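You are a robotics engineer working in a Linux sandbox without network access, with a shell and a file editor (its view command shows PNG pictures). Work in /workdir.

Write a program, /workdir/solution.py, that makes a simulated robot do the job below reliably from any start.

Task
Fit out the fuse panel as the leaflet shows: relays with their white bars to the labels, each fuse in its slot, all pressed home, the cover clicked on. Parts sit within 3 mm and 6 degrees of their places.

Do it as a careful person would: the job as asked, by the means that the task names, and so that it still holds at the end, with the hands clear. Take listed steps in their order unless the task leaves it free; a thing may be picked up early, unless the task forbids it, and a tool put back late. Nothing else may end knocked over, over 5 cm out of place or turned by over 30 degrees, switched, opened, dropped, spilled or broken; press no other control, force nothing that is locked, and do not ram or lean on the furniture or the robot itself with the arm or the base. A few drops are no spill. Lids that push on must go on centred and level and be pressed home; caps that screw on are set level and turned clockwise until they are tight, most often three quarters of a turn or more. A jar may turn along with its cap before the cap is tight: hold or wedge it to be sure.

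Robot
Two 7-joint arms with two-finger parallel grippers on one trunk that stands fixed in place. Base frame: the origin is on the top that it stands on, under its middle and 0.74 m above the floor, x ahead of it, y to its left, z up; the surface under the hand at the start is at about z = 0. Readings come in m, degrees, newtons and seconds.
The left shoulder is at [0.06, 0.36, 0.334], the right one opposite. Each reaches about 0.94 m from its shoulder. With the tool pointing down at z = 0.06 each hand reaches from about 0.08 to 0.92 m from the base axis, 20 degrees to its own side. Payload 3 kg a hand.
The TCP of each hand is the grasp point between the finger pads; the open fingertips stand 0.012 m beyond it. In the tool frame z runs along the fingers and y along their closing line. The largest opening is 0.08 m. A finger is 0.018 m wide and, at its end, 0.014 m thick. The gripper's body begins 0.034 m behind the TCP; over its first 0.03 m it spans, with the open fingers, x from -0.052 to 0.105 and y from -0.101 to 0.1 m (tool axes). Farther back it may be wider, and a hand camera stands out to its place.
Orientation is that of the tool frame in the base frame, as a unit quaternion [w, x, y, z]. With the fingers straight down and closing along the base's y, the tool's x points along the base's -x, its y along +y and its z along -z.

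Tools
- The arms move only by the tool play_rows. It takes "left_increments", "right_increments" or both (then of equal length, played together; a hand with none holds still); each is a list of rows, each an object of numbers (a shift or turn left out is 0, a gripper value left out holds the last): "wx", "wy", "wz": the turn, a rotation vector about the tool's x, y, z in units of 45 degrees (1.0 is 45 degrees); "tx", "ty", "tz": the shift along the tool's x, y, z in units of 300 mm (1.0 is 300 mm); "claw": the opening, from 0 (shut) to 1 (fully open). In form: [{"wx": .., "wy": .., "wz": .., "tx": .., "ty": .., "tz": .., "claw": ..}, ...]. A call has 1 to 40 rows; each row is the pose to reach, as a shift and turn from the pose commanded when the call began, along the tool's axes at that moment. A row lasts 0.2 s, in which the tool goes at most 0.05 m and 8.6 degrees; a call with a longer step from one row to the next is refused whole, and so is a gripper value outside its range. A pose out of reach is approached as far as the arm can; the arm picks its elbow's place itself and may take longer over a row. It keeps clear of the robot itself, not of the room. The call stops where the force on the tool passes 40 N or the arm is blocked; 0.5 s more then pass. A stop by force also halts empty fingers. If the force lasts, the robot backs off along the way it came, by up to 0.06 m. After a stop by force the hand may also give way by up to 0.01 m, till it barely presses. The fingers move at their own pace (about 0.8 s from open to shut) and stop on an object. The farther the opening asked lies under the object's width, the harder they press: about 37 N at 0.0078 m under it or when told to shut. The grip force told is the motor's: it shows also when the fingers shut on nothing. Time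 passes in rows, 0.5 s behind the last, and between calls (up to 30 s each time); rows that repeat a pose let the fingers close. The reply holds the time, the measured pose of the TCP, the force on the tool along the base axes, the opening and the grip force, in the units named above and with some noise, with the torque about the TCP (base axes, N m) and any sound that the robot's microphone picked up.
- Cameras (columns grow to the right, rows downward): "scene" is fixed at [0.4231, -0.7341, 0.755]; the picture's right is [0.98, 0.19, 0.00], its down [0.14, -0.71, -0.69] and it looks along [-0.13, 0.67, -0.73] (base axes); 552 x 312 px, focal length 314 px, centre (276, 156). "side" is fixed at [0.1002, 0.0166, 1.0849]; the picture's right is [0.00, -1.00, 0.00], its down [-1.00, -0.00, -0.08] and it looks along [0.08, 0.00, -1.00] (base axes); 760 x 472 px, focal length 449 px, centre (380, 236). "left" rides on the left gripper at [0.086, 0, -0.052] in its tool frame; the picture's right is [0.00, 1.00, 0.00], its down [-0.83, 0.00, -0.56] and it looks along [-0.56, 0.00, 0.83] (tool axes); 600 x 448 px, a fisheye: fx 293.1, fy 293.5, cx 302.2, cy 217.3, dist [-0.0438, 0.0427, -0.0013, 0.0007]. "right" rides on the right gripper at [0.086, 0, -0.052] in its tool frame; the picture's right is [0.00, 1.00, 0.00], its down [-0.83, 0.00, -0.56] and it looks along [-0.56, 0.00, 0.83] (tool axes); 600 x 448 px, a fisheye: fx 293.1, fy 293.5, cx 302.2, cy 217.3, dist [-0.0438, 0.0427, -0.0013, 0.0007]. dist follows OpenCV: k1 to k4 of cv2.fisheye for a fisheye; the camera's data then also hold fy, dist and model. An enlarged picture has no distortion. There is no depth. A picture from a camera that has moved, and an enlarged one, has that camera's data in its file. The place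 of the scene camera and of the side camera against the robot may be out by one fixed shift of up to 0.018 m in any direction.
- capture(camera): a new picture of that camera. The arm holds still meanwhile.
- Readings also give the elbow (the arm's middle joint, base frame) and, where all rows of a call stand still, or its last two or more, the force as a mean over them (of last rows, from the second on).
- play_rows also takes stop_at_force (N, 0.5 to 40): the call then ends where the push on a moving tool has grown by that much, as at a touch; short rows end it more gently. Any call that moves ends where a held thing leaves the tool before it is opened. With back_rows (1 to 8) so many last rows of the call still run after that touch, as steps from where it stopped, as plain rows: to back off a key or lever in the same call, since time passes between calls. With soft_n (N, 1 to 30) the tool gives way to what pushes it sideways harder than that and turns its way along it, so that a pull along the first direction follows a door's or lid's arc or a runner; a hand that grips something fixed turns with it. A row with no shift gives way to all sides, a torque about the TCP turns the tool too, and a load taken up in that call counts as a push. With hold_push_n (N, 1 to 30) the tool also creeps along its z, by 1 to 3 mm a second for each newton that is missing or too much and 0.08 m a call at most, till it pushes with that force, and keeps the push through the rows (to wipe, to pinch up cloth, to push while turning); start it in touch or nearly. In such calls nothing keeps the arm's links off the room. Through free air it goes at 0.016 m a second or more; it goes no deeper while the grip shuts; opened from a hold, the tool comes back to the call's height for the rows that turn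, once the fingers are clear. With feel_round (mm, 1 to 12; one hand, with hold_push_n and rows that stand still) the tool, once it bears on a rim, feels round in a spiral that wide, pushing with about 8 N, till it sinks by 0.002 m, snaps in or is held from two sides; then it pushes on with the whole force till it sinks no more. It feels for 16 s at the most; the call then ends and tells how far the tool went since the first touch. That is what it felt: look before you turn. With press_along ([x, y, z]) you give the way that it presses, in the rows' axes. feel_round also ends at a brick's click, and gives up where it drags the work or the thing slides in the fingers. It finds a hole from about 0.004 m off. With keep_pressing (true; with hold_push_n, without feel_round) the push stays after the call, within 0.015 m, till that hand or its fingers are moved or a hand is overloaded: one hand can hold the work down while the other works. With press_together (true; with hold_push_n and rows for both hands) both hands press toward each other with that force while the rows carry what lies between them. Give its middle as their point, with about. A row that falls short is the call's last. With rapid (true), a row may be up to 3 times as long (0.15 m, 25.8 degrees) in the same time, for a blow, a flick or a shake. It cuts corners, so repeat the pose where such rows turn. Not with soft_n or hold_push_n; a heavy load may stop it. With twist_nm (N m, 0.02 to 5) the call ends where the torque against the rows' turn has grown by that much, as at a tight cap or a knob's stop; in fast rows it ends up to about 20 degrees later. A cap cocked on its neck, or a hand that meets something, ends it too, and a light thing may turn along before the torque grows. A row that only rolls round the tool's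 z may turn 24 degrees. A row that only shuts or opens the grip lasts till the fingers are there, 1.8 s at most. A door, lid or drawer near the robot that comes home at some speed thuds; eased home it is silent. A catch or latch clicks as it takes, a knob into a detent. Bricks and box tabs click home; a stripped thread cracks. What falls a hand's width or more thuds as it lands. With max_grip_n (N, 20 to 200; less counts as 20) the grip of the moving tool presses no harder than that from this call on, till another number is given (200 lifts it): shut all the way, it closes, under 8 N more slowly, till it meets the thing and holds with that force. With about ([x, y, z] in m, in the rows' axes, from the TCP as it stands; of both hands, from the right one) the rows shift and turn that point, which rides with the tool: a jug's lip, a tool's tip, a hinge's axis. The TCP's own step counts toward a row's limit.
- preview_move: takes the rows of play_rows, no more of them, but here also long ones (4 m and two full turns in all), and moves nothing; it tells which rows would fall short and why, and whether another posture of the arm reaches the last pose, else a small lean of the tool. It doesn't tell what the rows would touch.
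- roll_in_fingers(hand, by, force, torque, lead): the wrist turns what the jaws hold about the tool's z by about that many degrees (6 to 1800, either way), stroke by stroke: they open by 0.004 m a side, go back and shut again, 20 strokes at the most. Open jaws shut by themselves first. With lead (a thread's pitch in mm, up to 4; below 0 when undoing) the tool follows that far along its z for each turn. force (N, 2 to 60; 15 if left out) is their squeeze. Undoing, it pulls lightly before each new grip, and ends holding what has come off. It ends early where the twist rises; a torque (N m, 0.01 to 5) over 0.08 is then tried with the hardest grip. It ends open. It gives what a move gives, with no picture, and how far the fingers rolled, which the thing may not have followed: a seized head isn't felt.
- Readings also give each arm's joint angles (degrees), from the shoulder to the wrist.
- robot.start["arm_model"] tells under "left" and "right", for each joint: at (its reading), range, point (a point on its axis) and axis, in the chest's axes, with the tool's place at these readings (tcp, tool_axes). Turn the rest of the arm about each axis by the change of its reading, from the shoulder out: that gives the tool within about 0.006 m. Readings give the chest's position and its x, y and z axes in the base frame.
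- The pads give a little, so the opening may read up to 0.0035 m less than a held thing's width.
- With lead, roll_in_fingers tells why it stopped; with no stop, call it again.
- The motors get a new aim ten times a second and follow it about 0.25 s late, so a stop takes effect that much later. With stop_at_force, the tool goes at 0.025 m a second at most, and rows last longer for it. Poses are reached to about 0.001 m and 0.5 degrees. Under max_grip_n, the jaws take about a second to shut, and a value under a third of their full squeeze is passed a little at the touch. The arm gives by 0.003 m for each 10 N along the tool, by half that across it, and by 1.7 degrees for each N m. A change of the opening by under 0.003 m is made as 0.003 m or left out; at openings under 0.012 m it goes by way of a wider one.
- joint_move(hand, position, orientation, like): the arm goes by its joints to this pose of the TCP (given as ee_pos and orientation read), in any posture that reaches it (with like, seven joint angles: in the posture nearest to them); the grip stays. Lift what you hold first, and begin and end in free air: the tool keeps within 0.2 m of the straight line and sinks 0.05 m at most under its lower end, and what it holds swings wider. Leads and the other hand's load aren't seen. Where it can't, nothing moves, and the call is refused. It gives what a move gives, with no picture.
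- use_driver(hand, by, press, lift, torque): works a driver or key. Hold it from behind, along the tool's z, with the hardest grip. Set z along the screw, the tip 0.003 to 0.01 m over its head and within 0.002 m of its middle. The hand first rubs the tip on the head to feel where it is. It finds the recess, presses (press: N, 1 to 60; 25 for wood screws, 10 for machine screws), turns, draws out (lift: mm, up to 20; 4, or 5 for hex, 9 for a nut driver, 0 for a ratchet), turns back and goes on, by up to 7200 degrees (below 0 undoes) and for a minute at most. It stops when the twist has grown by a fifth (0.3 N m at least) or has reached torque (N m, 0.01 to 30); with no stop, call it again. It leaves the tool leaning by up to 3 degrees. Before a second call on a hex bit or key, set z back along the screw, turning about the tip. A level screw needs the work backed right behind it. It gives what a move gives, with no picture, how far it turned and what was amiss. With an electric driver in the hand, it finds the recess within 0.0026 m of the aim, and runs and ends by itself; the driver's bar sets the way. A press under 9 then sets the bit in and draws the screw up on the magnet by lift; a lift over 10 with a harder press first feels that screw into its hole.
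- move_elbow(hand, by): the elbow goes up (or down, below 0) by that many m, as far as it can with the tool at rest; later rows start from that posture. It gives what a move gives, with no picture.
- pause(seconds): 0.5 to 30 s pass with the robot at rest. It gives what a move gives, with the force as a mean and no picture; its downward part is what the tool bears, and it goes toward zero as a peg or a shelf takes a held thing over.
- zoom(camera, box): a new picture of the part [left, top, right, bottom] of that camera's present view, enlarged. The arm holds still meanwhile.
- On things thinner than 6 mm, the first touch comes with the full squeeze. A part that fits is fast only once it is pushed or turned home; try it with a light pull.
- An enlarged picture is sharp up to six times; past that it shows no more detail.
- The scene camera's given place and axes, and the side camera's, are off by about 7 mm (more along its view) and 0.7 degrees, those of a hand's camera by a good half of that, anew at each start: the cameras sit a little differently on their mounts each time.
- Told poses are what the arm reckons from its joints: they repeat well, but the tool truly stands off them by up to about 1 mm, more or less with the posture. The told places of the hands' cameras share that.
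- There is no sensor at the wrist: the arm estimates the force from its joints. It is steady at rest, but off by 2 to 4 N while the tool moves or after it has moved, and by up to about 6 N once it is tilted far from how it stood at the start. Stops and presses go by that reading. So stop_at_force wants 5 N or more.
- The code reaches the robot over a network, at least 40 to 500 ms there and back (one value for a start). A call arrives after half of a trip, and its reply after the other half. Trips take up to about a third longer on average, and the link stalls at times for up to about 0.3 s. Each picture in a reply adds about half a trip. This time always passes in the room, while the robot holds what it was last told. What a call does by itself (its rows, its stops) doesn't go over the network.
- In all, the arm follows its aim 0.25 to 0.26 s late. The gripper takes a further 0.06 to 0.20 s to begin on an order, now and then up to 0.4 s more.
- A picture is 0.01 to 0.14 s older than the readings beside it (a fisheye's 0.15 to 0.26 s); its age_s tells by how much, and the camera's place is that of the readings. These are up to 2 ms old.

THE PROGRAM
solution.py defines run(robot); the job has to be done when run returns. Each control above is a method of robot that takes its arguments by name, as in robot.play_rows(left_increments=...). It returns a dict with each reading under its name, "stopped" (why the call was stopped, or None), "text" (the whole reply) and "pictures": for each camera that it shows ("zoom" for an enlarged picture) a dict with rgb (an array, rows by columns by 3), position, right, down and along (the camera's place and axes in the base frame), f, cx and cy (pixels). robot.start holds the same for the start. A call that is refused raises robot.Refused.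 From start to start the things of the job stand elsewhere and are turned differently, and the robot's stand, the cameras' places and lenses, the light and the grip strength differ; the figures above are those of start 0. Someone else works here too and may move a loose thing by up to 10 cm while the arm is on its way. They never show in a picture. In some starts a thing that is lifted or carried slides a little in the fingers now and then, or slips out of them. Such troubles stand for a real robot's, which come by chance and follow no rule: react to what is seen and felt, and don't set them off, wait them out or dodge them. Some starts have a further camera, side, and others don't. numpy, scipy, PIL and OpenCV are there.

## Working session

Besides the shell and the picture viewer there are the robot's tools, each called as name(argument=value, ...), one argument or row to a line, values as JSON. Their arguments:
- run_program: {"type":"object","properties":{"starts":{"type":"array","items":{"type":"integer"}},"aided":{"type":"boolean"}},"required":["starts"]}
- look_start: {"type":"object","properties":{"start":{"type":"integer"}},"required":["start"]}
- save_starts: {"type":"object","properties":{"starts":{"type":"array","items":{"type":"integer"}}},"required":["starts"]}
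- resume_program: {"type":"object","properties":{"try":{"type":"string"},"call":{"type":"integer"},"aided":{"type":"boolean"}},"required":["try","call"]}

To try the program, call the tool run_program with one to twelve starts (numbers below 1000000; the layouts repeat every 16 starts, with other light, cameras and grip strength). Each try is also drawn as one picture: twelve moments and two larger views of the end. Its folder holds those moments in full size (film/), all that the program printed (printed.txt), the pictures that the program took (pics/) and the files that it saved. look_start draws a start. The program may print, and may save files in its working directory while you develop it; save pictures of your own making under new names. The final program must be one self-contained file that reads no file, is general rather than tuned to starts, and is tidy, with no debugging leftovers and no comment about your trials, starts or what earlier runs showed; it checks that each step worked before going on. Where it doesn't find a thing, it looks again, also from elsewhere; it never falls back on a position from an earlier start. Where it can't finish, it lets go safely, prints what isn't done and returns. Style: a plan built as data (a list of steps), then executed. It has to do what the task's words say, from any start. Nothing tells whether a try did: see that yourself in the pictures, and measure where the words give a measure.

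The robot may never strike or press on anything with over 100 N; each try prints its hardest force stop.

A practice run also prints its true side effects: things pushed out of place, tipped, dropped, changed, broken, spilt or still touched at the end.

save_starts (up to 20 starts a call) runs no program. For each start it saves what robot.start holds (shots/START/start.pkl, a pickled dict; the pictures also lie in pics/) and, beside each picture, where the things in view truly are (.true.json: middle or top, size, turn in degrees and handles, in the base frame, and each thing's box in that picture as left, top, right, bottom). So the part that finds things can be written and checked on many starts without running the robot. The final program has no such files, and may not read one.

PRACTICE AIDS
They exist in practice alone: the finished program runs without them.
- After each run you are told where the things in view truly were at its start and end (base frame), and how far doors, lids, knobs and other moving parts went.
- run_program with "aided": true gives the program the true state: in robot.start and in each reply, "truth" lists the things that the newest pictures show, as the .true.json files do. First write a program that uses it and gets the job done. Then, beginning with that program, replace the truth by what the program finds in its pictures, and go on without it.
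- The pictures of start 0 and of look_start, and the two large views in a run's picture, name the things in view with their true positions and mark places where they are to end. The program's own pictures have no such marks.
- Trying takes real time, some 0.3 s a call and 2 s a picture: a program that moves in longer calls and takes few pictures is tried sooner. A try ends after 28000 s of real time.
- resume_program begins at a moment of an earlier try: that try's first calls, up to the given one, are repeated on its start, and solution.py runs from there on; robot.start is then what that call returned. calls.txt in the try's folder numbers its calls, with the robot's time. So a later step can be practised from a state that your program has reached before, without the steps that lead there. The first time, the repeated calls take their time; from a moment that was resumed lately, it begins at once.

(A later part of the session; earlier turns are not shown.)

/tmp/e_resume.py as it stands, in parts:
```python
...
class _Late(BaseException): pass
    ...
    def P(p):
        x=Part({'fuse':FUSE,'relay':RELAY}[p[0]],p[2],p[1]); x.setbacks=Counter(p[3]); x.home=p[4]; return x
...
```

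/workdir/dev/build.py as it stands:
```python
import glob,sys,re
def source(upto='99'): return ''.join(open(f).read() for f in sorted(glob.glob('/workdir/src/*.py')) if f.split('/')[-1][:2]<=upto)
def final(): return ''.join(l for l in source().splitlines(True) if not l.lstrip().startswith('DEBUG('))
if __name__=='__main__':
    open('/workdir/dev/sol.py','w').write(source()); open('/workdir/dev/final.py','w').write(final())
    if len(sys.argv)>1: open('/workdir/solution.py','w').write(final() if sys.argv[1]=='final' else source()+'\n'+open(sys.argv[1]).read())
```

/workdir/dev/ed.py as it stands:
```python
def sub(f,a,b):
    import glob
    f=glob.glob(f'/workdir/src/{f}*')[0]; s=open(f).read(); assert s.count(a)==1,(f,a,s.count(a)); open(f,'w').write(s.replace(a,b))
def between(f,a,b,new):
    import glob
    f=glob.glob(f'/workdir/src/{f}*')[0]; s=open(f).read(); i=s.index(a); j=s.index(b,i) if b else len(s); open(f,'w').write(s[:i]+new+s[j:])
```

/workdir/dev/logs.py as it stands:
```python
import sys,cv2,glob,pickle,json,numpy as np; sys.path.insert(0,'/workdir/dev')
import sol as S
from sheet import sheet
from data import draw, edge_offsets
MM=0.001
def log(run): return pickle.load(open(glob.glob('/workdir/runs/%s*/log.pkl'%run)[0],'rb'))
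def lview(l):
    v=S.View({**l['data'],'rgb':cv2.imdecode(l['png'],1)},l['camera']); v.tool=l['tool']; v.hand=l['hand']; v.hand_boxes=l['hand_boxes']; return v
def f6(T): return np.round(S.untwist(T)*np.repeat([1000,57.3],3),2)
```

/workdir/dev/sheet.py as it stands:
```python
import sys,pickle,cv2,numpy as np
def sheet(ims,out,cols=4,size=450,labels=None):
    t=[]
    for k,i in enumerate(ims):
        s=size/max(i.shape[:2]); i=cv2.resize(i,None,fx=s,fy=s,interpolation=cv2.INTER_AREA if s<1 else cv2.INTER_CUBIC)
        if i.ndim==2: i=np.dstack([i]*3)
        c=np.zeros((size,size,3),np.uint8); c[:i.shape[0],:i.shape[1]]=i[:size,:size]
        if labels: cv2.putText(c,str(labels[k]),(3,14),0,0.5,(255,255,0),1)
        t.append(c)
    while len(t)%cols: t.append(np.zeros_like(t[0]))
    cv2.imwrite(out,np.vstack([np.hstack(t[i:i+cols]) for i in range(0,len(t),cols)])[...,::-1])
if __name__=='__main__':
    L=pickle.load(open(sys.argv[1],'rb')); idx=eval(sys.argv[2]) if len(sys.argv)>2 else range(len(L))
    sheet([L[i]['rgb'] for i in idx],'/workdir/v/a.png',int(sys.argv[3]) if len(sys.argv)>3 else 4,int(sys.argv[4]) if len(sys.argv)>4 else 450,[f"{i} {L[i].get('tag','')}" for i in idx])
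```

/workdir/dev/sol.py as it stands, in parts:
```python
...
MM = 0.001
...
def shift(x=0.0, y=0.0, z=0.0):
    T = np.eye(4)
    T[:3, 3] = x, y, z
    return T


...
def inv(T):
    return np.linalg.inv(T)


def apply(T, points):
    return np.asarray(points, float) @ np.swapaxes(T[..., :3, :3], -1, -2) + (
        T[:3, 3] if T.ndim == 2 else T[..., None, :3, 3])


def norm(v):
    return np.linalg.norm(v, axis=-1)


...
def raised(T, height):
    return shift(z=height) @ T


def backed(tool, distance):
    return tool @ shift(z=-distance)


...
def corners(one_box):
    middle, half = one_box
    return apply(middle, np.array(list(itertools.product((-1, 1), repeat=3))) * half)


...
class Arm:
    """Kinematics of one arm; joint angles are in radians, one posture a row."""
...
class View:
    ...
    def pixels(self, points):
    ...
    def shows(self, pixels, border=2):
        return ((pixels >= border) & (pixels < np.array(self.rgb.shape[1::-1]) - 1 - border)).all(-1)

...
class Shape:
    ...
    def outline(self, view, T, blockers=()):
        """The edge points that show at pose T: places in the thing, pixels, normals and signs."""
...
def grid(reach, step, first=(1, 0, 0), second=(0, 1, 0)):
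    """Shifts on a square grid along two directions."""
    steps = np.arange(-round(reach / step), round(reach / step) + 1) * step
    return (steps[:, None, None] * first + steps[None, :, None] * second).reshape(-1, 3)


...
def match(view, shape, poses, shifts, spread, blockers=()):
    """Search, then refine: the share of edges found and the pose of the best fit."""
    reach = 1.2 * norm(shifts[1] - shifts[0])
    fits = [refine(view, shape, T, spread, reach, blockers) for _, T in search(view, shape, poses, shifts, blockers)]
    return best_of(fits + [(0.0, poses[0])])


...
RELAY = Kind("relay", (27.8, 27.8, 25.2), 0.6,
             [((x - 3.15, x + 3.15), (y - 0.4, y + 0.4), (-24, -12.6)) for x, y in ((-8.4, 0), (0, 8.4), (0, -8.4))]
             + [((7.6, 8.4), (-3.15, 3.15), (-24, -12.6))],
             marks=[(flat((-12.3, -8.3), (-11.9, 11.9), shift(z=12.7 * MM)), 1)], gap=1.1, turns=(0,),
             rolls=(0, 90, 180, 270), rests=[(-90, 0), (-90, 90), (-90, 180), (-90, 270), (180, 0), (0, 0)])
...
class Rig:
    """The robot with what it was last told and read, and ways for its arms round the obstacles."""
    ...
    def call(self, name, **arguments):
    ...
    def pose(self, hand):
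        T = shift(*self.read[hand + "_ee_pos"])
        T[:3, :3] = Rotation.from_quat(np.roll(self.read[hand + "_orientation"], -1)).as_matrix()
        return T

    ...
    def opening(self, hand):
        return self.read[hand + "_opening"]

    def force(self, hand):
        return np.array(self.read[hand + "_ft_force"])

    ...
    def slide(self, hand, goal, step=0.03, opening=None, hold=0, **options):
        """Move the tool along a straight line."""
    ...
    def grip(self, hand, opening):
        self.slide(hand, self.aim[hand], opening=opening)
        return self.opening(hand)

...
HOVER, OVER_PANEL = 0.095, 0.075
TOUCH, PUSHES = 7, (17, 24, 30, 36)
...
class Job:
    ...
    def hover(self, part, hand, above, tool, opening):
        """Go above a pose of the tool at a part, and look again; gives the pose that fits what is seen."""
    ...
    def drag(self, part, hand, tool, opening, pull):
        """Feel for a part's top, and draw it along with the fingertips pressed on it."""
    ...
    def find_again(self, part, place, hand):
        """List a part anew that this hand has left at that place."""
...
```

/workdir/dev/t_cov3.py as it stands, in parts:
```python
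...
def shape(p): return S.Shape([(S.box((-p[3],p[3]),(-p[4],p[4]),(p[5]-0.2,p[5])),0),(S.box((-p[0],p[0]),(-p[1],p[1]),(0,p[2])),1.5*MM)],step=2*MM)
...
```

View /workdir/v/a.png

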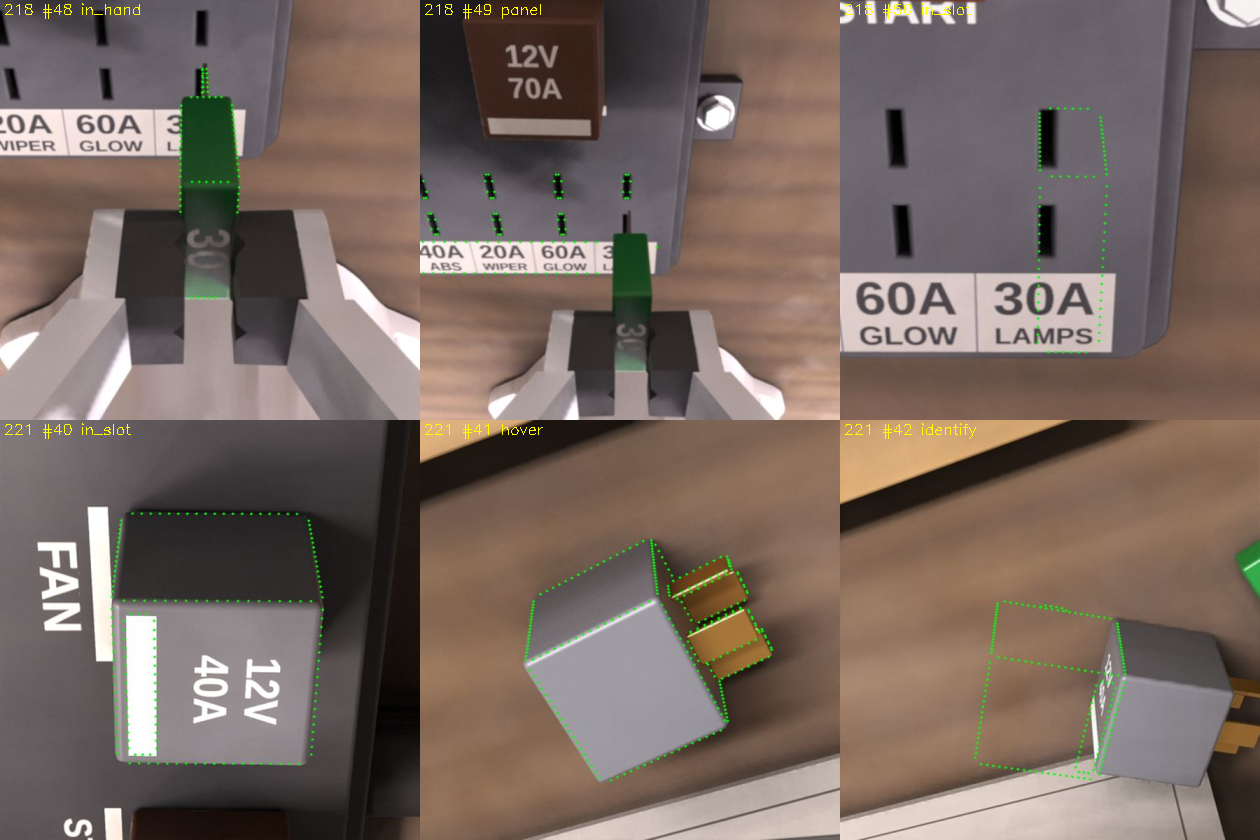

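```bash
cd /workdir && for r in runs/03[02]_start*; do grep -A6 "the DRA" $r/log.txt | grep -E "DRA| drag " | awk -v r=${r#runs/} '{ $1="";$2=""; printf "%s", ($0 ~ /DRA/ ? "\n" r " " : "") $0}' ; done | grep -v 030_start207 | cut -c1-210; echo; echo PINCHED; for r in runs/0*_start{10,26,42,58,74,106,218}; do [ -f $r/log.txt ] && awk -v r=${r#runs/} '/ took \(0.00/{p=1} p&&/ entry /{$1="";print r,$0} p&&/in_slot/{print "      ",$0;p=0}' $r/log.txt; done 2>/dev/null | cut -c1-130 | tail -50; sed -n '/ c18[89] /p;/ c19[0-3] /p' runs/032_start221/log.txt | cut -c1-200; cd dev; cat t_calls.py
```

```text
030_start205   restage (the DRA grey relay, left, 3.268, [0.00 0.09 0.00], 5.738, 0)  drag ([-1.90 0.80 8.40], 0.0005174)  drag ([-0.10 -1.30 9.00], [0.00 0.09 0.00])
030_start205   restage (the DRA yellow fuse, right, 1.4, [0.02 -0.09 0.00], 6.466, 0)  drag ([-1.20 -0.40 4.30], -0.0004552)  drag ([-1.00 2.70 3.40], [0.02 -0.09 -0.00])
030_start206   restage (the DRA grey relay, right, 2.229, [0.04 -0.14 0.00], 3.511, 0)  drag ([-1.00 0.20 6.70], 0.0009318)  drag ([0.40 3.00 6.60], [0.04 -0.13 0.00])
030_start209   restage (the DRA grey relay, left, 0.4453, [-25.00 0.00 0.00], None, 0)  drag ([-1.20 1.30 4.20], 0.0001325)  drag ([1.70 -0.50 5.80], [-23.66 -0.69 0.13])
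030_start209   restage (the DRA blue fuse, left, 0.3656, [17.68 -17.68 0.00], 4.906, 0)  drag ([-0.60 2.50 5.10], 0.0001763)  drag ([-0.90 1.00 4.60], [17.79 -18.18 -0.12])
030_start209   restage (the DRA yellow fuse, left, 0.9636, [17.68 -17.68 0.00], 3.727, 0)  drag ([-0.20 1.20 6.80], 0.0001104)  drag ([-0.50 1.00 5.90], [17.74 -17.29 -0.19])
030_start209   restage (the DRA orange fuse, right, 2.048, [0.08 -0.05 0.00], 7.008, 0)  drag ([1.10 -1.60 5.20], -0.0001849)  drag ([-0.20 0.80 5.20], [0.08 -0.04 -0.00])
030_start212   restage (the DRA grey relay, left, 2.131, [0.10 -0.10 0.00], 3.82, 0)  drag ([-0.30 0.00 3.80], 0.0002753)  drag ([-0.90 -1.50 5.30], [0.10 -0.10 -0.00])
030_start212   restage (the DRA green fuse, left, 0.512, [-0.04 -0.03 0.00], 5.316, 0)  drag ([-1.10 1.30 5.20], -0.0006455)  drag ([2.20 1.50 3.90], [-0.04 -0.02 -0.00])
030_start213   restage (the DRA red fuse, left, 0.4766, [25.00 0.00 0.00], None, 0)  drag ([-0.10 2.20 4.50], -8.605e-07)  drag ([-1.10 0.20 3.80], [24.73 -0.39 -0.10])
030_start213   restage (the DRA green fuse, right, 1.487, [0.10 -0.10 0.00], 3.521, 0)  drag ([0.00 -6.50 17.40], 0.0003009)  drag ([-3.00 2.00 9.00], [0.10 -0.10 -0.00])
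030_start214   restage (the DRA blue fuse, left, 0.7241, [0.04 0.04 0.00], 3.722, 0)  drag ([-0.30 -0.30 7.80], 0.0002696)  drag ([-2.60 -1.80 6.10], [0.03 0.03 0.00])
030_start215   restage (the DRA brown relay, right, 2.007, [0.00 0.05 0.00], 3.488, 0)
030_start215   restage (the DRA brown relay, right, 2.05, [0.00 0.05 0.00], 3.111, 0)
030_start215   restage (the DRA brown relay, right, 1.935, [0.00 0.05 0.00], 3.243, 0)
030_start215   restage (the DRA brown relay, right, 1.829, [0.00 0.05 0.00], 3.099, 0)
030_start215   restage (the DRA brown relay, right, 1.857, [0.00 0.05 0.00], 3.31, 0)
030_start215   restage (the DRA brown relay, right, 2.024, [0.00 0.05 0.00], 3.034, 0)
030_start215   restage (the DRA brown relay, right, 1.831, [0.00 0.05 0.00], 3.129, 0)  drag ([1.80 -1.60 10.80], 0.0005433)  drag ([0.20 -4.30 8.50], [-0.00 0.05 0.00])
030_start215   restage (the DRA yellow fuse, right, 0.6816, [12.50 21.65 0.00], 6.674, 0)  drag ([0.30 -1.20 5.60], 0.0002745)  drag ([-0.80 -1.30 7.80], [12.69 21.82 0.07])
032_start217   restage (the DRA blue fuse, right, 0.3702, [21.65 12.50 0.00], 4.033, 0)  drag ([-0.10 -2.40 6.50], 0.0001997)  drag ([-2.40 -3.40 8.70], [21.41 13.00 0.30])
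032_start218   restage (the DRA grey relay, left, 3.698, [0.00 0.05 0.00], 5.859, 0)  drag ([0.20 0.90 3.90], 0.0003801)  drag ([-0.30 -2.30 5.50], [-0.00 0.05 0.00])
032_start218   restage (the DRA green fuse, right, 3.681, [0.08 -0.05 0.00], 4.769, 0.08)  drag ([2.40 -0.70 14.20], -0.0004317)  drag ([-0.30 0.20 10.40], [0.08 -0.04 -0.00])
032_start220   restage (the DRA yellow fuse, right, 6.72, [0.04 -0.14 0.00], None, 0)
032_start220   restage (the DRA yellow fuse, right, 8.202, [0.03 -0.04 0.00], None, 0.08)
032_start220   restage (the DRA yellow fuse, right, 9.811, [0.04 -0.14 0.00], None, 0)
032_start220   restage (the DRA yellow fuse, right, 11.11, [0.03 -0.04 0.00], None, 0.08)
032_start220   restage (the DRA yellow fuse, right, 12.8, [-0.01 -0.05 0.00], None, 0.08)
032_start220   restage (the DRA yellow fuse, right, 5.113, [0.07 -0.12 0.00], None, 0)
032_start220   restage (the DRA yellow fuse, right, 5.752, [0.05 -0.08 0.00], None, 0)  drag ([-0.60 0.40 14.20], 0.0001643)  drag ([-0.30 2.60 9.90], [0.04 -0.08 -0.00])
032_start221   restage (the DRA grey relay, left, 3.411, [0.00 0.09 0.00], 5.811, 0)  drag ([1.60 1.20 1.80], -0.01721)  drag ([-0.40 -0.40 1.50], [-0.00 0.09 -0.02])
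032_start221   restage (the DRA grey relay, right, 1.054, [-0.04 0.08 0.00], 4.87, 0)  drag ([0.10 -0.70 5.30], -0.0003712)  drag ([0.80 -2.40 6.90], [-0.04 0.08 -0.00])
032_start221   restage (the DRA yellow fuse, right, 1.388, [0.02 -0.09 0.00], 6.46, 0)  drag ([0.40 -0.90 5.40], -3.149e-05)  drag ([-0.10 1.00 5.20], [0.02 -0.09 -0.00])
032_start222   restage (the DRA grey relay, right, 2.271, [0.04 -0.14 0.00], 3.41, 0)  drag ([3.40 -2.70 7.40], 0.0008501)  drag ([-1.00 1.40 5.00], [0.04 -0.13 0.00])
032_start223   restage (the DRA red fuse, left, 2.357, [-0.04 0.14 0.00], 7.543, 0)  drag ([-0.50 6.00 7.00], 0.0006094)  drag ([0.30 -1.00 4.70], [-0.04 0.13 0.00])
032_start223   restage (the DRA green fuse, left, 0.4149, [17.68 17.68 0.00], None, 0)  drag ([0.00 4.50 6.40], 0.0009627)  drag ([0.10 -1.10 6.10], [17.06 16.50 0.76])
032_start225   restage (the DRA grey relay, left, 0.4672, [-24.15 -6.47 0.00], None, 0)  drag ([-1.10 3.50 5.10], 0.0004265)  drag ([3.50 0.20 4.80], [-22.63 -6.58 0.13])
032_start225   restage (the DRA blue fuse, left, 0.3383, [17.68 -17.68 0.00], 4.513, 0)  drag ([0.10 -0.60 6.50], -0.000284)  drag ([-2.40 1.30 6.40], [17.84 -18.09 0.02])
032_start225   restage (the DRA yellow fuse, left, 1.017, [0.04 -0.03 0.00], 3.754, 0)  drag ([-0.90 1.60 6.20], 8.782e-05)  drag ([-3.50 1.90 7.60], [0.04 -0.03 0.00])
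032_start225   restage (the DRA orange fuse, right, 2.169, [0.08 -0.05 0.00], 7.109, 0)  drag ([0.50 -0.40 7.20], 0.0003058)  drag ([-3.30 3.50 7.00], [0.08 -0.04 -0.00])
032_start228   restage (the DRA grey relay, left, 2.105, [0.10 -0.10 0.00], 3.506, 0)  drag ([-2.20 -0.80 4.30], -0.0001051)  drag ([-0.30 -0.60 2.90], [0.10 -0.10 -0.00])
032_start228   restage (the DRA green fuse, left, 0.515, [-0.04 -0.03 0.00], 5.34, 0)  drag ([-0.20 0.00 5.20], -0.0007222)  drag ([2.40 -0.50 5.30], [-0.04 -0.02 -0.00])

PINCHED
024_start74  c342 entry ([-0.20 -0.10], 0.003258, [-0.40 1.00 5.90], None)
        731.4 c346 #52 in_slot (0.8322, [-2.50 -0.87 4.68 0.24 -0.08 0.02])
024_start74  c410 entry ([0.61 -0.16], 0.003324, [-1.70 2.70 5.30], None)
        852.1 c414 #59 in_slot (0.8138, [-1.30 -1.38 9.47 0.71 0.28 0.02])
024_start74  c547 entry ([-0.34 0.01], 0.003666, [-0.80 -0.10 4.10], None)
       1103.6 c551 #74 in_slot (0.9183, [-0.59 -1.27 9.91 0.54 0.01 0.07])
024_start74  c599 entry ([0.03 -0.14], 0.00386, [-2.70 2.10 5.80], None)
       1205.3 c603 #80 in_slot (0.9054, [-1.39 -0.86 8.98 -0.01 0.02 -0.12])
026_start106  c324 entry ([-0.39 -0.16], 0.003058, [-0.10 6.40 5.50], None)
        732.9 c328 #53 in_slot (0.8736, [-2.01 0.16 7.35 0.18 0.14 0.04])
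026_start106  c429 entry ([0.47 -0.13], 0.0009476, [1.60 1.00 9.10], None)
026_start106  c434 entry ([0.12 0.22], 0.00355, [0.00 3.20 8.10], None)
        948.1 c438 #67 in_slot (0.8619, [-0.87 0.41 9.62 -0.18 -0.24 -0.25])
026_start106  c501 entry ([0.13 -0.12], 0.002941, [-3.30 3.70 9.40], None)
       1074.7 c505 #75 in_slot (0.8809, [-2.61 0.48 3.96 0.09 0.04 -0.19])
026_start106  c548 entry ([-0.26 0.06], 0.003753, [-3.10 3.60 7.90], None)
       1170.7 c552 #81 in_slot (0.8881, [-1.60 0.33 7.33 0.33 -0.19 -0.10])
032_start218  c319 entry ([0.38 -0.37], 0.003347, [-1.20 3.50 4.90], None)
        633.2 c323 #50 in_slot (0.3032, [0.99 -2.77 3.93 -0.25 0.00 -0.28])
032_start218  c387 entry ([0.32 0.08], 0.001464, [-0.30 2.60 7.30], None)
032_start218  c392 entry ([0.16 -0.08], 0.003082, [-1.10 2.10 5.60], None)
        750.1 c396 #63 in_slot (0.8429, [-2.21 -0.29 3.30 -0.13 -0.25 -0.17])
032_start218  c453 entry ([-0.14 -0.27], 0.003347, [-2.20 4.00 5.40], None)
        841.4 c457 #69 in_slot (0.8852, [0.81 0.13 8.52 0.27 -0.37 -0.11])
032_start218  c522 entry ([0.31 -0.15], 0.001753, [-1.30 3.70 8.60], None)
032_start218  c527 entry ([-0.03 -0.14], 0.002213, [-0.90 1.20 7.50], None)
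        963.2 c531 #79 in_slot (0.9197, [0.20 0.53 9.77 0.10 -0.17 -0.08])
032_start218  c580 entry ([-0.00 -0.20], 0.0007061, [-1.20 4.20 9.80], None)
032_start218  c586 entry ([-0.17 0.24], 0.003189, [-1.10 1.90 5.20], None)
       1066.0 c590 #87 in_slot (0.9243, [0.70 0.23 9.41 0.23 0.25 -0.16])
 420.8 c188 #41 hover (0.7297, [-2.13 0.22 -2.76 0.26 -0.21 0.02])
 429.6 c192 drag ([1.60 1.20 1.80], -0.01721)
 435.1 c193 drag ([-0.40 -0.40 1.50], [-0.00 0.09 -0.02])
import sys,pickle,re,glob
c,s=pickle.load(open(glob.glob('/workdir/runs/%s/calls.pkl'%sys.argv[1])[0],'rb'))
hand=sys.argv[2]
for k in range(int(sys.argv[3]),int(sys.argv[4])+1):
    n,a,t=c[k-1]; g=lambda key:(re.search(hand+'_'+key+r': (.*)',t) or [0,''])[1]
    print(k,n[:6],{x:y for x,y in a.items() if x.startswith('stop')} or '',g('ee_pos'),g('orientation'),g('ft_force'),g('opening'),[l[:130] for l in t.split('\n') if l.startswith(('stopped','heard'))] or '')
```

```bash
cd /workdir/dev && python3 t_calls.py 032_start221 left 188 194 | cut -c1-220; echo; python3 t_calls.py 030_start205 left $(grep -m1 " drag " ../runs/030_start205/log.txt | sed -E 's/.* c([0-9]+) .*/\1/' | awk '{print $1-3, $1+1}') | cut -c1-220; echo; python3 t_calls.py 032_start218 right 316 322 | cut -c1-220;  python3 t_calls.py 032_start218 left 316 322 | cut -c1-220; sed -n 1,40p ../src/20_robot.py
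```

```text
188 zoom      
189 play_r  [0.4736, 0.0464, 0.0741] [-0.001, 0.171, 0.985, -0.002] [1.2, 0.4, 0.9] 0.0 
190 play_r {'stop_at_force': 7} [0.4732, 0.0464, 0.0445] [-0.001, 0.17, 0.985, -0.002] [1.1, -0.6, 1.7] 0.0 
191 play_r {'stop_at_force': 7} [0.4733, 0.0462, 0.0257] [-0.001, 0.171, 0.985, -0.001] [2.0, 0.9, 1.6] 0.0 
192 play_r  [0.4731, 0.0463, 0.0227] [-0.001, 0.171, 0.985, -0.002] [1.6, 1.2, 1.8] 0.0 
193 play_r {'stop_at_force': 21} [0.4732, 0.1367, 0.0232] [0.0, 0.17, 0.985, -0.002] [-0.4, -0.4, 1.5] 0.0 
194 play_r  [0.4727, 0.1367, 0.1179] [0.0, 0.17, 0.985, -0.001] [1.1, 1.4, -1.8] 0.0 

190 zoom      
191 play_r  [0.4747, 0.0468, 0.0738] [0.001, 0.17, 0.985, 0.0] [0.6, -0.4, 0.5] 0.0 
192 play_r {'stop_at_force': 7} [0.4746, 0.0466, 0.0436] [0.001, 0.17, 0.985, 0.0] [-0.7, -0.2, 0.9] 0.0 
193 play_r  [0.475, 0.0464, 0.0405] [0.001, 0.17, 0.985, 0.0] [-1.9, 0.8, 8.4] 0.0 
194 play_r {'stop_at_force': 21} [0.4753, 0.1357, 0.0406] [0.002, 0.17, 0.985, 0.0] [-0.1, -1.3, 9.0] 0.0 

316 zoom      
317 play_r  [0.2725, -0.7614, 0.4566] [0.004, -0.255, 0.967, -0.01] [-0.2, 1.2, 0.7] 0.041 
318 play_r  [0.2725, -0.7614, 0.4566] [0.004, -0.255, 0.967, -0.01] [-0.1, 1.3, 1.0] 0.041 
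319 play_r  [0.2725, -0.7614, 0.4566] [0.004, -0.255, 0.967, -0.01] [-0.3, 1.1, 1.1] 0.041 
320 play_r  [0.2725, -0.7614, 0.4566] [0.004, -0.255, 0.967, -0.01] [-0.2, 1.1, 0.9] 0.041 
321 play_r  [0.2725, -0.7614, 0.4566] [0.004, -0.255, 0.967, -0.009] [-0.4, 1.2, 0.7] 0.041 
322 play_r  [0.2725, -0.7614, 0.4566] [0.004, -0.255, 0.967, -0.009] [-0.1, 1.2, 1.1] 0.041 
316 zoom      
317 play_r  [0.236, -0.3504, 0.0791] [0.003, 1.0, 0.001, 0.014] [0.4, 0.6, 0.7] 0.0077 
318 play_r  [0.2371, -0.351, 0.0791] [0.003, 1.0, 0.001, 0.014] [0.1, 1.1, 0.3] 0.0077 
319 play_r  [0.2356, -0.3514, 0.0726] [0.001, 1.0, 0.001, 0.013] [-1.2, 3.5, 4.9] 0.0077 
320 play_r  [0.2355, -0.3513, 0.0727] [0.003, 1.0, 0.001, 0.014] [0.5, 0.4, 0.0] 0.0166 
321 play_r  [0.2369, -0.3509, 0.1005] [0.003, 1.0, 0.001, 0.014] [0.5, 0.7, 0.0] 0.0166 
322 play_r  [0.2372, -0.351, 0.1357] [0.001, 1.0, 0.001, 0.0] [0.1, 0.0, 0.0] 0.0166 
# ---------------------------------------------------------------- the robot's shape

FINGERTIP = 12 * MM
PAD_HALF = 8.75 * MM
FULL_OPENING = 80 * MM
CAMERA_MOUNT = shift(0.086, 0, -0.052) @ turn("y", -34.2) @ turn("z", 90)
ROBOT_POST = [box((-52, 52), (-52, 52), (0, 48)), box((-130, 72), (-30, 30), (40, 106)),
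              box((-25, 25), (-25, 25), (0, 900), shift(z=0.1) @ turn("y", -12))]
FOOT_PLACES = np.array([(0.06, 0.36), (0.06, -0.36)])
ARM_FEET = [box((back, front), (-wide, wide), (0, high), shift(*place)) for place in FOOT_PLACES
            for back, front, wide, high in ((-150, 25, 94, 75), (0, 54, 62, 60), (0, 72, 36, 50),
                                            (-100, 28, 62, 280), (0, 48, 48, 280), (0, 62, 30, 280))]
SHOULDER, UPPER_ARM, ELBOW, WRIST, PALM = 2, 4, 6, 10, 13


def hand_boxes(opening):
    """The fingers and the palm in the tool frame."""
    boxes = [box((-21, 21), (-101, 101), (-100, -34))]
    for side in (0, 180):
        finger = turn("z", side) @ shift(y=opening / 2)
        boxes += [box((-9, 9), (0, 14.5), (-5.5, 12), finger), box((-10, 10), (9, 21), (-15, -5), finger),
                  box((-11, 11), (11, 26), (-34, -15), finger)]
    return boxes


def finger_points(opening):
    """Points on the skin of both fingers in the tool frame."""
    rings = [(12, 0, 14.5), (4, 0, 14.5), (-5, 0, 21), (-14, 12, 21), (-23, 11, 26), (-33, 11, 26)]
    points = np.array([(x, y + opening / 2 / MM, z) for z, inner, outer in rings
                       for x in np.linspace(-8.75, 8.75, 5) for y in np.linspace(inner, outer, 4)
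                       if abs(x) == 8.75 or y in (inner, outer)]) * MM
    return np.vstack([points, points * [1, -1, 1]])


PALM_BALLS = np.array(
    [(x, y, -46, 14) for x in (-9, 9) for y in np.linspace(-89, 89, 13)]
    + [(0, y, z, 26) for z in (-66, -86) for y in np.linspace(-78, 78, 7)]
    + [(-43, y, z, 14) for y in (-8, 8) for z in (-53, -73)]
    + [(91, y, -68, 19) for y in (-7, 7)]
    + [(70, 0, -75, 12), (50, 0, -83, 12), (0, 0, -130, 50), (0, 0, -165, 55)]) * MM
```

```bash
cd /workdir/dev && python3 - <<'E'
from ed import *
between('60','    def drag(self','    def find_again','''    def drag(self, part, hand, tool, opening, pull):
        """Feel for a part's top, and draw it along with the fingertips pressed on it."""
        rig, place = self.rig, part.pose[:3, 3]
        part.drags += 1
        tool = self.hover(part, hand, backed(tool, HOVER), tool, opening)
        deepest = raised(tool, -np.ptp(apply(part.pose, corners(part.kind.body))[:, 2]) / 2)
        rig.slide(hand, backed(raised(tool, 4 * MM), 0.03), 0.02)
        if not rig.slide(hand, raised(tool, 4 * MM), 0.005, stop_at_force=TOUCH)["stopped"]:
            rig.slide(hand, deepest, 0.0015, stop_at_force=TOUCH)
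        top = rig.pose(hand)[2, 3]
        DEBUG("felt", None, (rig.force(hand), top - tool[2, 3], top - deepest[2, 3]))
        if top > deepest[2, 3] + 2 * MM:
            rig.slide(hand, raised(rig.aim[hand], top - 2.5 * MM - rig.aim[hand][2, 3]), 0.001, hold=2)
            DEBUG("drag", None, (rig.force(hand), rig.pose(hand)[2, 3] - tool[2, 3]))
            rig.slide(hand, shift(*pull) @ rig.aim[hand], 0.004, hold=1, stop_at_force=3 * TOUCH)
            DEBUG("drag", None, (rig.force(hand), rig.pose(hand)[:3, 3] - tool[:3, 3]))
            place = place + pull
        rig.slide(hand, backed(rig.aim[hand], HOVER), 0.014)
        try:
            self.find_again(part, place, hand)
        except Trouble:
            rig.unreached[hand].append(tool)
            raise

''')
E
cat > e_pinch.py <<'E'
def DEBUG(*a): pass
def run(robot):
    import pickle
    robot.start['pictures']={'left':None,'right':None}
    robot.start.setdefault('chest position',[0,0,0.334])
    Arm.__init__=lambda *a:None; robot.start['arm_model']={'left':0,'right':0}
    rig=Rig(robot,lambda:[]); hand='left'; ims=[]; z0=rig.pose(hand)[2,3]
    def snap(tag):
        print(tag,rig.force(hand),((rig.pose(hand)[2,3]-z0)*1000).round(1),rig.opening(hand),rig.snaps,flush=True)
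        im=rig.call('zoom',camera=hand,box=[222,170,382,380])['pictures']['zoom']['rgb']; im=cv2.resize(im,(320,420)); cv2.putText(im,tag,(4,16),0,0.6,(255,255,0),2); ims.append(im)
    snap('entered')
    for k in range(DEEPER):
        rig.slide(hand,raised(rig.aim[hand],-1.5*MM),0.001,hold=3); snap('deeper')
    if DEEPER: rig.slide(hand,raised(rig.aim[hand],1.5*MM*DEEPER),0.002,hold=1); snap('eased')
    rig.grip(hand,rig.opening(hand)+9*MM); snap('open')
    rig.call('pause',seconds=1); snap('waited')
    for k in range(3): rig.slide(hand,raised(rig.aim[hand],6*MM),0.006); snap('up')
    cv2.imwrite('seq.png',np.hstack(ims)[...,::-1])
DEEPER=0
E
python3 build.py e_pinch.py
```

```text
(no output)
```

resume_program(
  try="032_start218",
  call=319,
  aided=true,
)

```text
start 218: the program ran to its end; ended at 637 s after 11 calls; force stops 0; side effects: none; picture: runs/033_start218/film.png
truly, at the start (base frame, m): blue fuse middle [0.105, -0.169, 0.004], turned 81.0 degrees; green fuse middle [0.347, 0.116, 0.004], turned -177.0 degrees; yellow fuse middle [0.182, -0.187, 0.004], turned 128.0 degrees; red fuse middle [0.092, 0.102, 0.004], turned -156.0 degrees; orange fuse middle [0.525, 0.091, 0.004], turned 114.0 degrees; yellow fuse middle [0.43, -0.171, 0.004], turned -34.0 degrees; blue fuse middle [0.141, -0.107, 0.004], turned -57.0 degrees; green fuse middle [0.451, -0.328, 0.004], turned 5.0 degrees; grey relay middle [0.08, -0.226, 0.014], turned -41.0 degrees; grey relay middle [0.449, 0.0, 0.014], turned 107.0 degrees; brown relay middle [0.399, 0.013, 0.014], turned -96.0 degrees; clear fuse panel cover middle [0.202, -0.605, 0.03], turned -58.0 degrees; fuse panel leaflet middle [0.605, -0.194, 0.133], turned -96.0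 degrees; wooden fuse holder middle [0.285, -0.02, 0.009], turned -90.0 degrees
truly, at the end (base frame, m): blue fuse middle [0.295, -0.015, 0.022], turned 21.0 degrees; green fuse middle [0.174, -0.476, 0.004], turned 39.0 degrees; yellow fuse middle [0.182, -0.187, 0.004], turned 128.0 degrees; red fuse middle [0.092, 0.102, 0.004], turned -156.0 degrees; orange fuse middle [0.525, 0.091, 0.004], turned 114.0 degrees; yellow fuse middle [0.43, -0.171, 0.004], turned -34.0 degrees; blue fuse middle [0.141, -0.107, 0.004], turned -57.0 degrees; green fuse middle [0.451, -0.328, 0.004], turned 5.0 degrees; grey relay middle [0.291, -0.21, 0.042], turned -90.0 degrees; grey relay middle [0.291, -0.27, 0.042], turned -90.0 degrees; brown relay middle [0.291, -0.33, 0.045], turned -90.0 degrees; clear fuse panel cover middle [0.202, -0.605, 0.03], turned -58.0 degrees; wooden fuse holder middle [0.285, -0.02, 0.009], turned -90.0 degrees; fuse panel leaflet middle [0.605, -0.194, 0.133], turned -96.0 degrees
entered [-1.6  1.9  7.6] 0.0 0.0077 0
open [ 1.5 -0.4  1.5] 0.0 0.0166 0
waited [ 1.5 -0.5  1.4] 0.0 0.0166 0
up [0.4 0.  0.8] 3.3 0.0166 0
up [ 0.9 -0.2 -0.6] 9.1 0.0166 0
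up [ 0.2 -0.6 -0.3] 15.5 0.0166 0
```

View /workdir/runs/033_start218/seq.png

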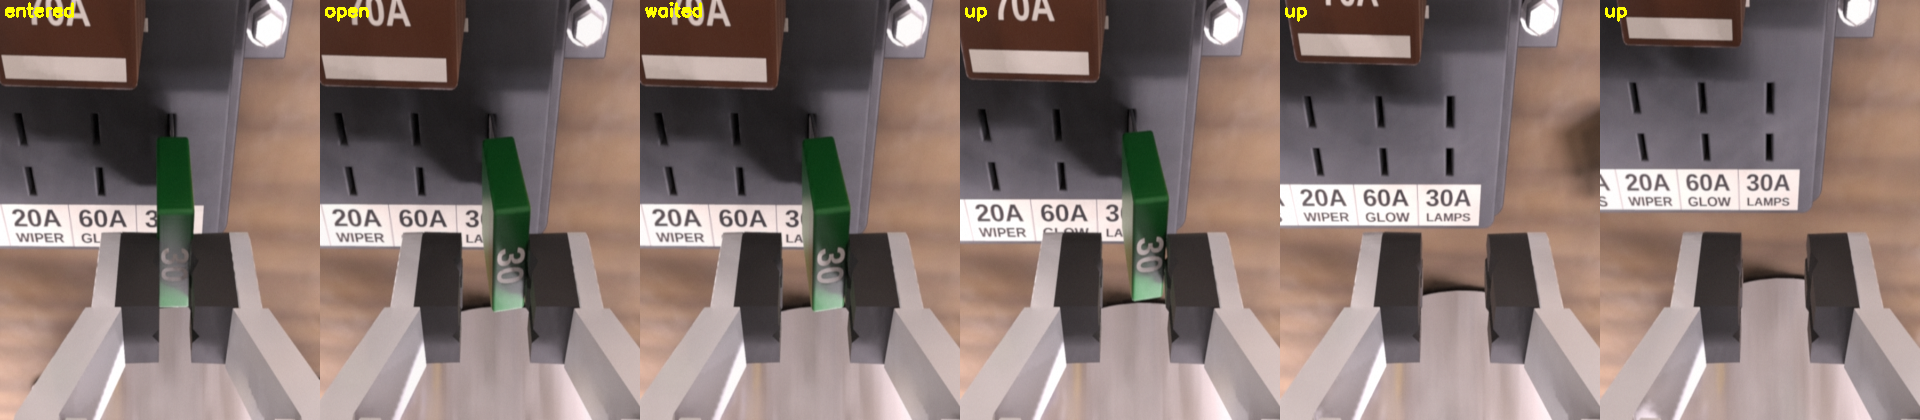

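```bash
cd /workdir; sed -n '60,104p' runs/032_start218/log.txt | grep -v refused | cut -c1-170
```

```text
 358.5 c176 #32 in_slot (0.8447, [0.47 -0.14 -1.58 -0.20 -0.05 -0.01])
 358.5 c176 step fit the grey relay
 358.5 c176 restage (the blue fuse, left, 0.2042, 0.02754)
 368.8 c181 #33 hover (0.8625, [-0.55 -0.11 -1.01 -0.03 0.09 0.01])
 374.8 c184 picked (left, 0.0283)
 385.5 c191 #34 identify (((0.88, f)), (0.295, -0.02, 0.022), 157, 157, blue)
 385.5 c191 restage (the DRA grey relay, left, 3.698, [0.00 0.05 0.00], 5.859, 0)
 419.2 c195 #35 hover (0.8137, [1.08 0.13 0.20 -0.70 -0.84 0.59])
 426.0 c199 drag ([0.20 0.90 3.90], 0.0003801)
 429.4 c200 drag ([-0.30 -2.30 5.50], [-0.00 0.05 0.00])
 431.3 c202 #36 identify (((0.81, r)), (0.076, -0.17, 0.014), 247, 247, grey)
 431.3 c202 restage (the grey relay, left, 1.389, 0.328)
 439.6 c206 #37 hover (0.8048, [-1.58 0.25 -0.01 -0.54 1.20 -0.73])
 445.5 c209 picked (left, 0.0273)
 460.7 c216 #38 identify (((0.78, r), (0.64, r), (0.77, r)), (0.229, -0.023, 0.032), 191, 191, grey)
 460.7 c216 direct (the grey relay, right, 0.8372, 0.1103)
 482.0 c224 #39 hover (0.7626, [1.81 0.10 -1.00 0.22 -1.03 0.20])
 487.0 c227 picked (right, 0.0273)
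 494.9 c232   posture (right, (-59, 55, 104, 160, 78, -10, -158), (-60.4, 54.7, 103.1, 163.3, 61.8, -9.5, -143.2))
 497.9 c235 #40 in_hand ((0.8446), [-0.82 0.38 -0.44 0.54 -0.33 -0.11])
 513.7 c245 #41 taker ((0.9073, 0.7683, 0.7155, 0.6944), [1.24 -2.10 -2.28 1.28 0.38 -0.11])
 518.6 c247 took (0.0273, [-0.20 -0.80 -0.60], [-2.50 -1.00 1.10])
 535.8 c257 #42 in_hand ((0.8637), [0.21 2.09 -1.34 0.15 0.01 0.16])
 535.8 c258 #43 panel (0.9486, [0.41 -0.36 -0.28 -0.13 -0.05 -0.05])
 541.8 c261 entry ([0.30 -0.43], 0.002881, [-1.60 2.30 6.60], None)
 544.3 c262 push ([-1.30 -0.40 18.60], 0.002019, 0, None)
 545.9 c263 push ([-0.20 0.60 25.90], 0.001519, 0, None)
 547.5 c264 push ([1.10 -0.10 29.70], 0.001319, 0, None)
 549.0 c265   play_rows heard: snap
 549.0 c265 push ([-0.40 0.30 33.70], -0.0003813, 1, None)
 554.0 c270 #44 in_slot (0.8121, [0.87 -1.67 -0.57 -0.58 -0.03 0.08])
 554.0 c270 step fit the green fuse
 554.0 c270 direct (the green fuse, right, 2.295, 1.165)
 566.9 c276 #45 hover (0.8938, [-0.56 0.27 -1.06 -0.21 0.17 -0.30])
 572.9 c279 picked (right, 0.0279)
 586.7 c288 #46 in_hand ((0.8227), [-0.32 1.16 2.14 0.02 -0.06 -0.14])
 595.7 c293 #47 taker ((0.92), [1.58 -1.36 -3.35 0.57 0.58 -0.19])
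 599.3 c295 took (0.0081, [0.30 0.90 0.30], [-4.00 -0.80 2.80])
```

```bash
cd /workdir; sed -n '46,60p' runs/032_start218/log.txt | grep -v refused | cut -c1-170; grep -n "snap\|click" runs/032_start218/log.txt | cut -c1-80 | tr '\n' ';'; cd dev; sed -i 's/^DEEPER=0/DEEPER=3/' e_pinch.py; python3 build.py e_pinch.py
```

```text
 281.3 c130 #26 in_slot (0.9067, [1.06 0.51 -0.15 0.06 0.22 0.02])
 281.3 c130 step fit the grey relay
 281.3 c130 direct (the grey relay, right, 0.4241, 0.02898)
 293.3 c137 #27 hover (0.7929, [1.55 -0.22 -1.08 0.16 0.06 0.12])
 299.2 c140 picked (right, 0.0273)
 310.9 c146 #28 in_hand ((0.8654), [-0.71 0.58 -0.14 0.26 -0.35 0.10])
 321.9 c153 #29 taker ((0.8664, 0.7374, 0.6495, 0.6751), [1.20 -1.34 -1.12 1.42 0.41 -0.03])
 326.6 c155 took (0.0273, [-0.10 0.00 0.50], [-1.80 -1.70 1.00])
 342.9 c165 #30 in_hand ((0.7521, 0.8213), [0.34 -0.78 0.29 -0.59 -0.26 -0.03])
 342.9 c166 #31 panel (0.9657, [0.39 -0.38 -0.29 -0.13 -0.07 -0.02])
 349.8 c169 entry ([0.37 0.15], 0.002978, [-1.00 2.70 7.10], None)
 352.3 c170 push ([0.70 -1.30 17.60], 0.001522, 0, None)
 353.9 c171   play_rows heard: snap
 353.9 c171 push ([-0.50 1.40 23.90], 0.0003224, 1, None)
 358.5 c176 #32 in_slot (0.8447, [0.47 -0.14 -1.58 -0.20 -0.05 -0.01])
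44: 276.7 c125   play_rows heard: snap;58: 353.9 c171   play_rows heard: snap;92: 549.0 c265   play_rows heard: snap;146: 760.9 c403   play_rows heard: snap;169: 850.2 c463   play_rows heard: snap;192: 972.0 c537   play_rows heard: snap;208:1074.4 c595   play_rows heard: snap;222:1141.7 c637   play_rows heard: snap;236:1208.4 c678   play_rows heard: snap;262:1359.0 c750   play_rows heard: snap;281:1432.8 c797   play_rows heard: snap;293:1476.3 c823   play_rows heard: snap;
```

resume_program(
  try="032_start218",
  call=319,
  aided=true,
)

```text
start 218: the program ran to its end; ended at 643 s after 19 calls; force stops 0; side effects: none; picture: runs/034_start218/film.png
truly, at the start (base frame, m): blue fuse middle [0.105, -0.169, 0.004], turned 81.0 degrees; green fuse middle [0.347, 0.116, 0.004], turned -177.0 degrees; yellow fuse middle [0.182, -0.187, 0.004], turned 128.0 degrees; red fuse middle [0.092, 0.102, 0.004], turned -156.0 degrees; orange fuse middle [0.525, 0.091, 0.004], turned 114.0 degrees; yellow fuse middle [0.43, -0.171, 0.004], turned -34.0 degrees; blue fuse middle [0.141, -0.107, 0.004], turned -57.0 degrees; green fuse middle [0.451, -0.328, 0.004], turned 5.0 degrees; grey relay middle [0.08, -0.226, 0.014], turned -41.0 degrees; grey relay middle [0.449, 0.0, 0.014], turned 107.0 degrees; brown relay middle [0.399, 0.013, 0.014], turned -96.0 degrees; clear fuse panel cover middle [0.202, -0.605, 0.03], turned -58.0 degrees; fuse panel leaflet middle [0.605, -0.194, 0.133], turned -96.0 degrees; wooden fuse holder middle [0.285, -0.02, 0.009], turned -90.0 degrees
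truly, at the end (base frame, m): blue fuse middle [0.295, -0.015, 0.022], turned 21.0 degrees; green fuse middle [0.238, -0.351, 0.044], turned 90.0 degrees; yellow fuse middle [0.182, -0.187, 0.004], turned 128.0 degrees; red fuse middle [0.092, 0.102, 0.004], turned -156.0 degrees; orange fuse middle [0.525, 0.091, 0.004], turned 114.0 degrees; yellow fuse middle [0.43, -0.171, 0.004], turned -34.0 degrees; blue fuse middle [0.141, -0.107, 0.004], turned -57.0 degrees; green fuse middle [0.451, -0.328, 0.004], turned 5.0 degrees; grey relay middle [0.291, -0.21, 0.042], turned -90.0 degrees; grey relay middle [0.291, -0.27, 0.042], turned -90.0 degrees; brown relay middle [0.291, -0.33, 0.045], turned -90.0 degrees; clear fuse panel cover middle [0.202, -0.605, 0.03], turned -58.0 degrees; wooden fuse holder middle [0.285, -0.02, 0.009], turned -90.0 degrees; fuse panel leaflet middle [0.605, -0.194, 0.133], turned -96.0 degrees
entered [-1.6  1.9  7.6] 0.0 0.0077 0
deeper [-1.7  2.6  9.3] -0.3 0.0077 0
deeper [-1.9  2.8 10.1] -1.3 0.0077 0
deeper [-2.2  3.3  9.7] -3.6 0.0077 0
eased [-1.7 -1.   0.8] -3.6 0.0077 0
open [-0.5  0.6  1.8] -2.7 0.0166 0
waited [-0.5  0.3  2. ] -2.7 0.0166 0
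up [-0.6  0.2  1.5] 3.7 0.0166 0
up [-0.8  0.4  0.8] 9.6 0.0166 0
up [ 0.2 -0.1  0.6] 15.8 0.0166 0
```

```bash
cd /workdir/dev; sed -n '36,46p' ../runs/032_start218/log.txt | cut -c1-150; cat > t_rel.py <<'E'
from logs import *
L=log(sys.argv[1]); ims=[];lab=[]
for i,l in enumerate(L):
    if l['tag']=='panel':
        v=lview(l); P=l['pose']; out=[]
        for k,slot in enumerate(S.RELAY_SLOTS):
            seat=P@slot@S.RELAY.seat
            if not v.shows(v.pixels(S.apply(seat,[0,0,0.012])),20): continue
            bl=[b for b in l['blockers'] if S.norm(b[0][:3,3]-seat[:3,3])>0.02]
            poses=[S.raised(seat,h) for h in np.arange(-2,8)*MM]
            share,pose=S.match(v,S.RELAY.shape,poses,S.grid(0.5*MM,0.5*MM),[0.2*MM,0.2*MM,3*MM,1,1,1],bl)
            if share>0.5:
                out.append('slot%d %.2f %s'%(k,share,f6(S.inv(seat)@pose)[:5]))
                if k==2:
                    im=v.rgb.copy()
                    for p in S.RELAY.shape.outline(v,seat,bl)[1]: cv2.circle(im,(int(p[0]),int(p[1])),1,(0,255,0),-1)
                    ims.append(im); lab.append(i)
        print(i,out)
sheet(ims,'/workdir/v/a.png',3,600,lab)
E
python3 t_rel.py 032_start218
```

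```text
 229.2 c96 refused joint_move was refused: it found no way there; nothing moved
 233.1 c100 #22 in_hand ((0.877), [-0.77 0.05 -0.09 0.36 -0.26 -0.24])
 242.7 c106 #23 taker ((0.8902, 0.7531, 0.7202, 0.7145), [2.27 -1.54 -1.81 2.21 0.54 -0.18])
 247.4 c108 took (0.0273, [-2.50 0.50 -0.70], [-0.10 -0.50 1.00])
 265.5 c119 #24 in_hand ((0.8251), [0.27 -1.08 -0.70 -0.71 -0.03 0.54])
 265.5 c120 #25 panel (0.973, [0.22 -0.49 -0.14 -0.12 -0.07 -0.01])
 272.1 c123 entry ([0.68 0.21], 0.002634, [-0.70 2.40 6.70], None)
 274.9 c124 push ([-0.70 0.40 19.70], 0.002366, 0, None)
 276.7 c125   play_rows heard: snap
 276.7 c125 push ([-0.40 -2.40 22.00], 6.615e-05, 1, None)
 281.3 c130 #26 in_slot (0.9067, [1.06 0.51 -0.15 0.06 0.22 0.02])
25 []
31 []
43 []
49 ['slot2 0.88 [ 0.06  0.53  1.24 -0.76  0.31]']
60 ['slot2 0.82 [ 0.44  0.5   1.79 -1.05 -0.2 ]']
62 ['slot2 0.84 [ 0.09  0.53  1.41 -1.07  0.57]']
68 ['slot2 0.81 [-0.56  0.59 -0.27 -0.45 -0.2 ]']
76 ['slot1 0.75 [-0.47  0.48 -0.04 -0.41  0.21]', 'slot2 0.84 [-0.52  0.51  0.22 -0.57 -0.43]']
78 ['slot1 0.75 [-0.02  0.46  0.87 -0.31  0.37]', 'slot2 0.86 [-0.53  0.54 -0.14 -0.06 -0.24]']
84 ['slot1 0.86 [ 0.09  0.08  1.27 -0.3   0.42]']
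86 ['slot1 0.78 [0.   0.41 0.85 0.28 0.18]']
92 ['slot1 0.72 [-0.06 -0.01  0.09 -0.15  0.51]']
98 ['slot1 0.62 [-0.01 -0.49 -0.21 -0.18  0.14]']
108 ['slot0 0.69 [-0.49  0.51  1.04  0.24  0.55]']
114 ['slot0 0.74 [-0.52 -0.03  0.56  0.78 -0.13]']
```

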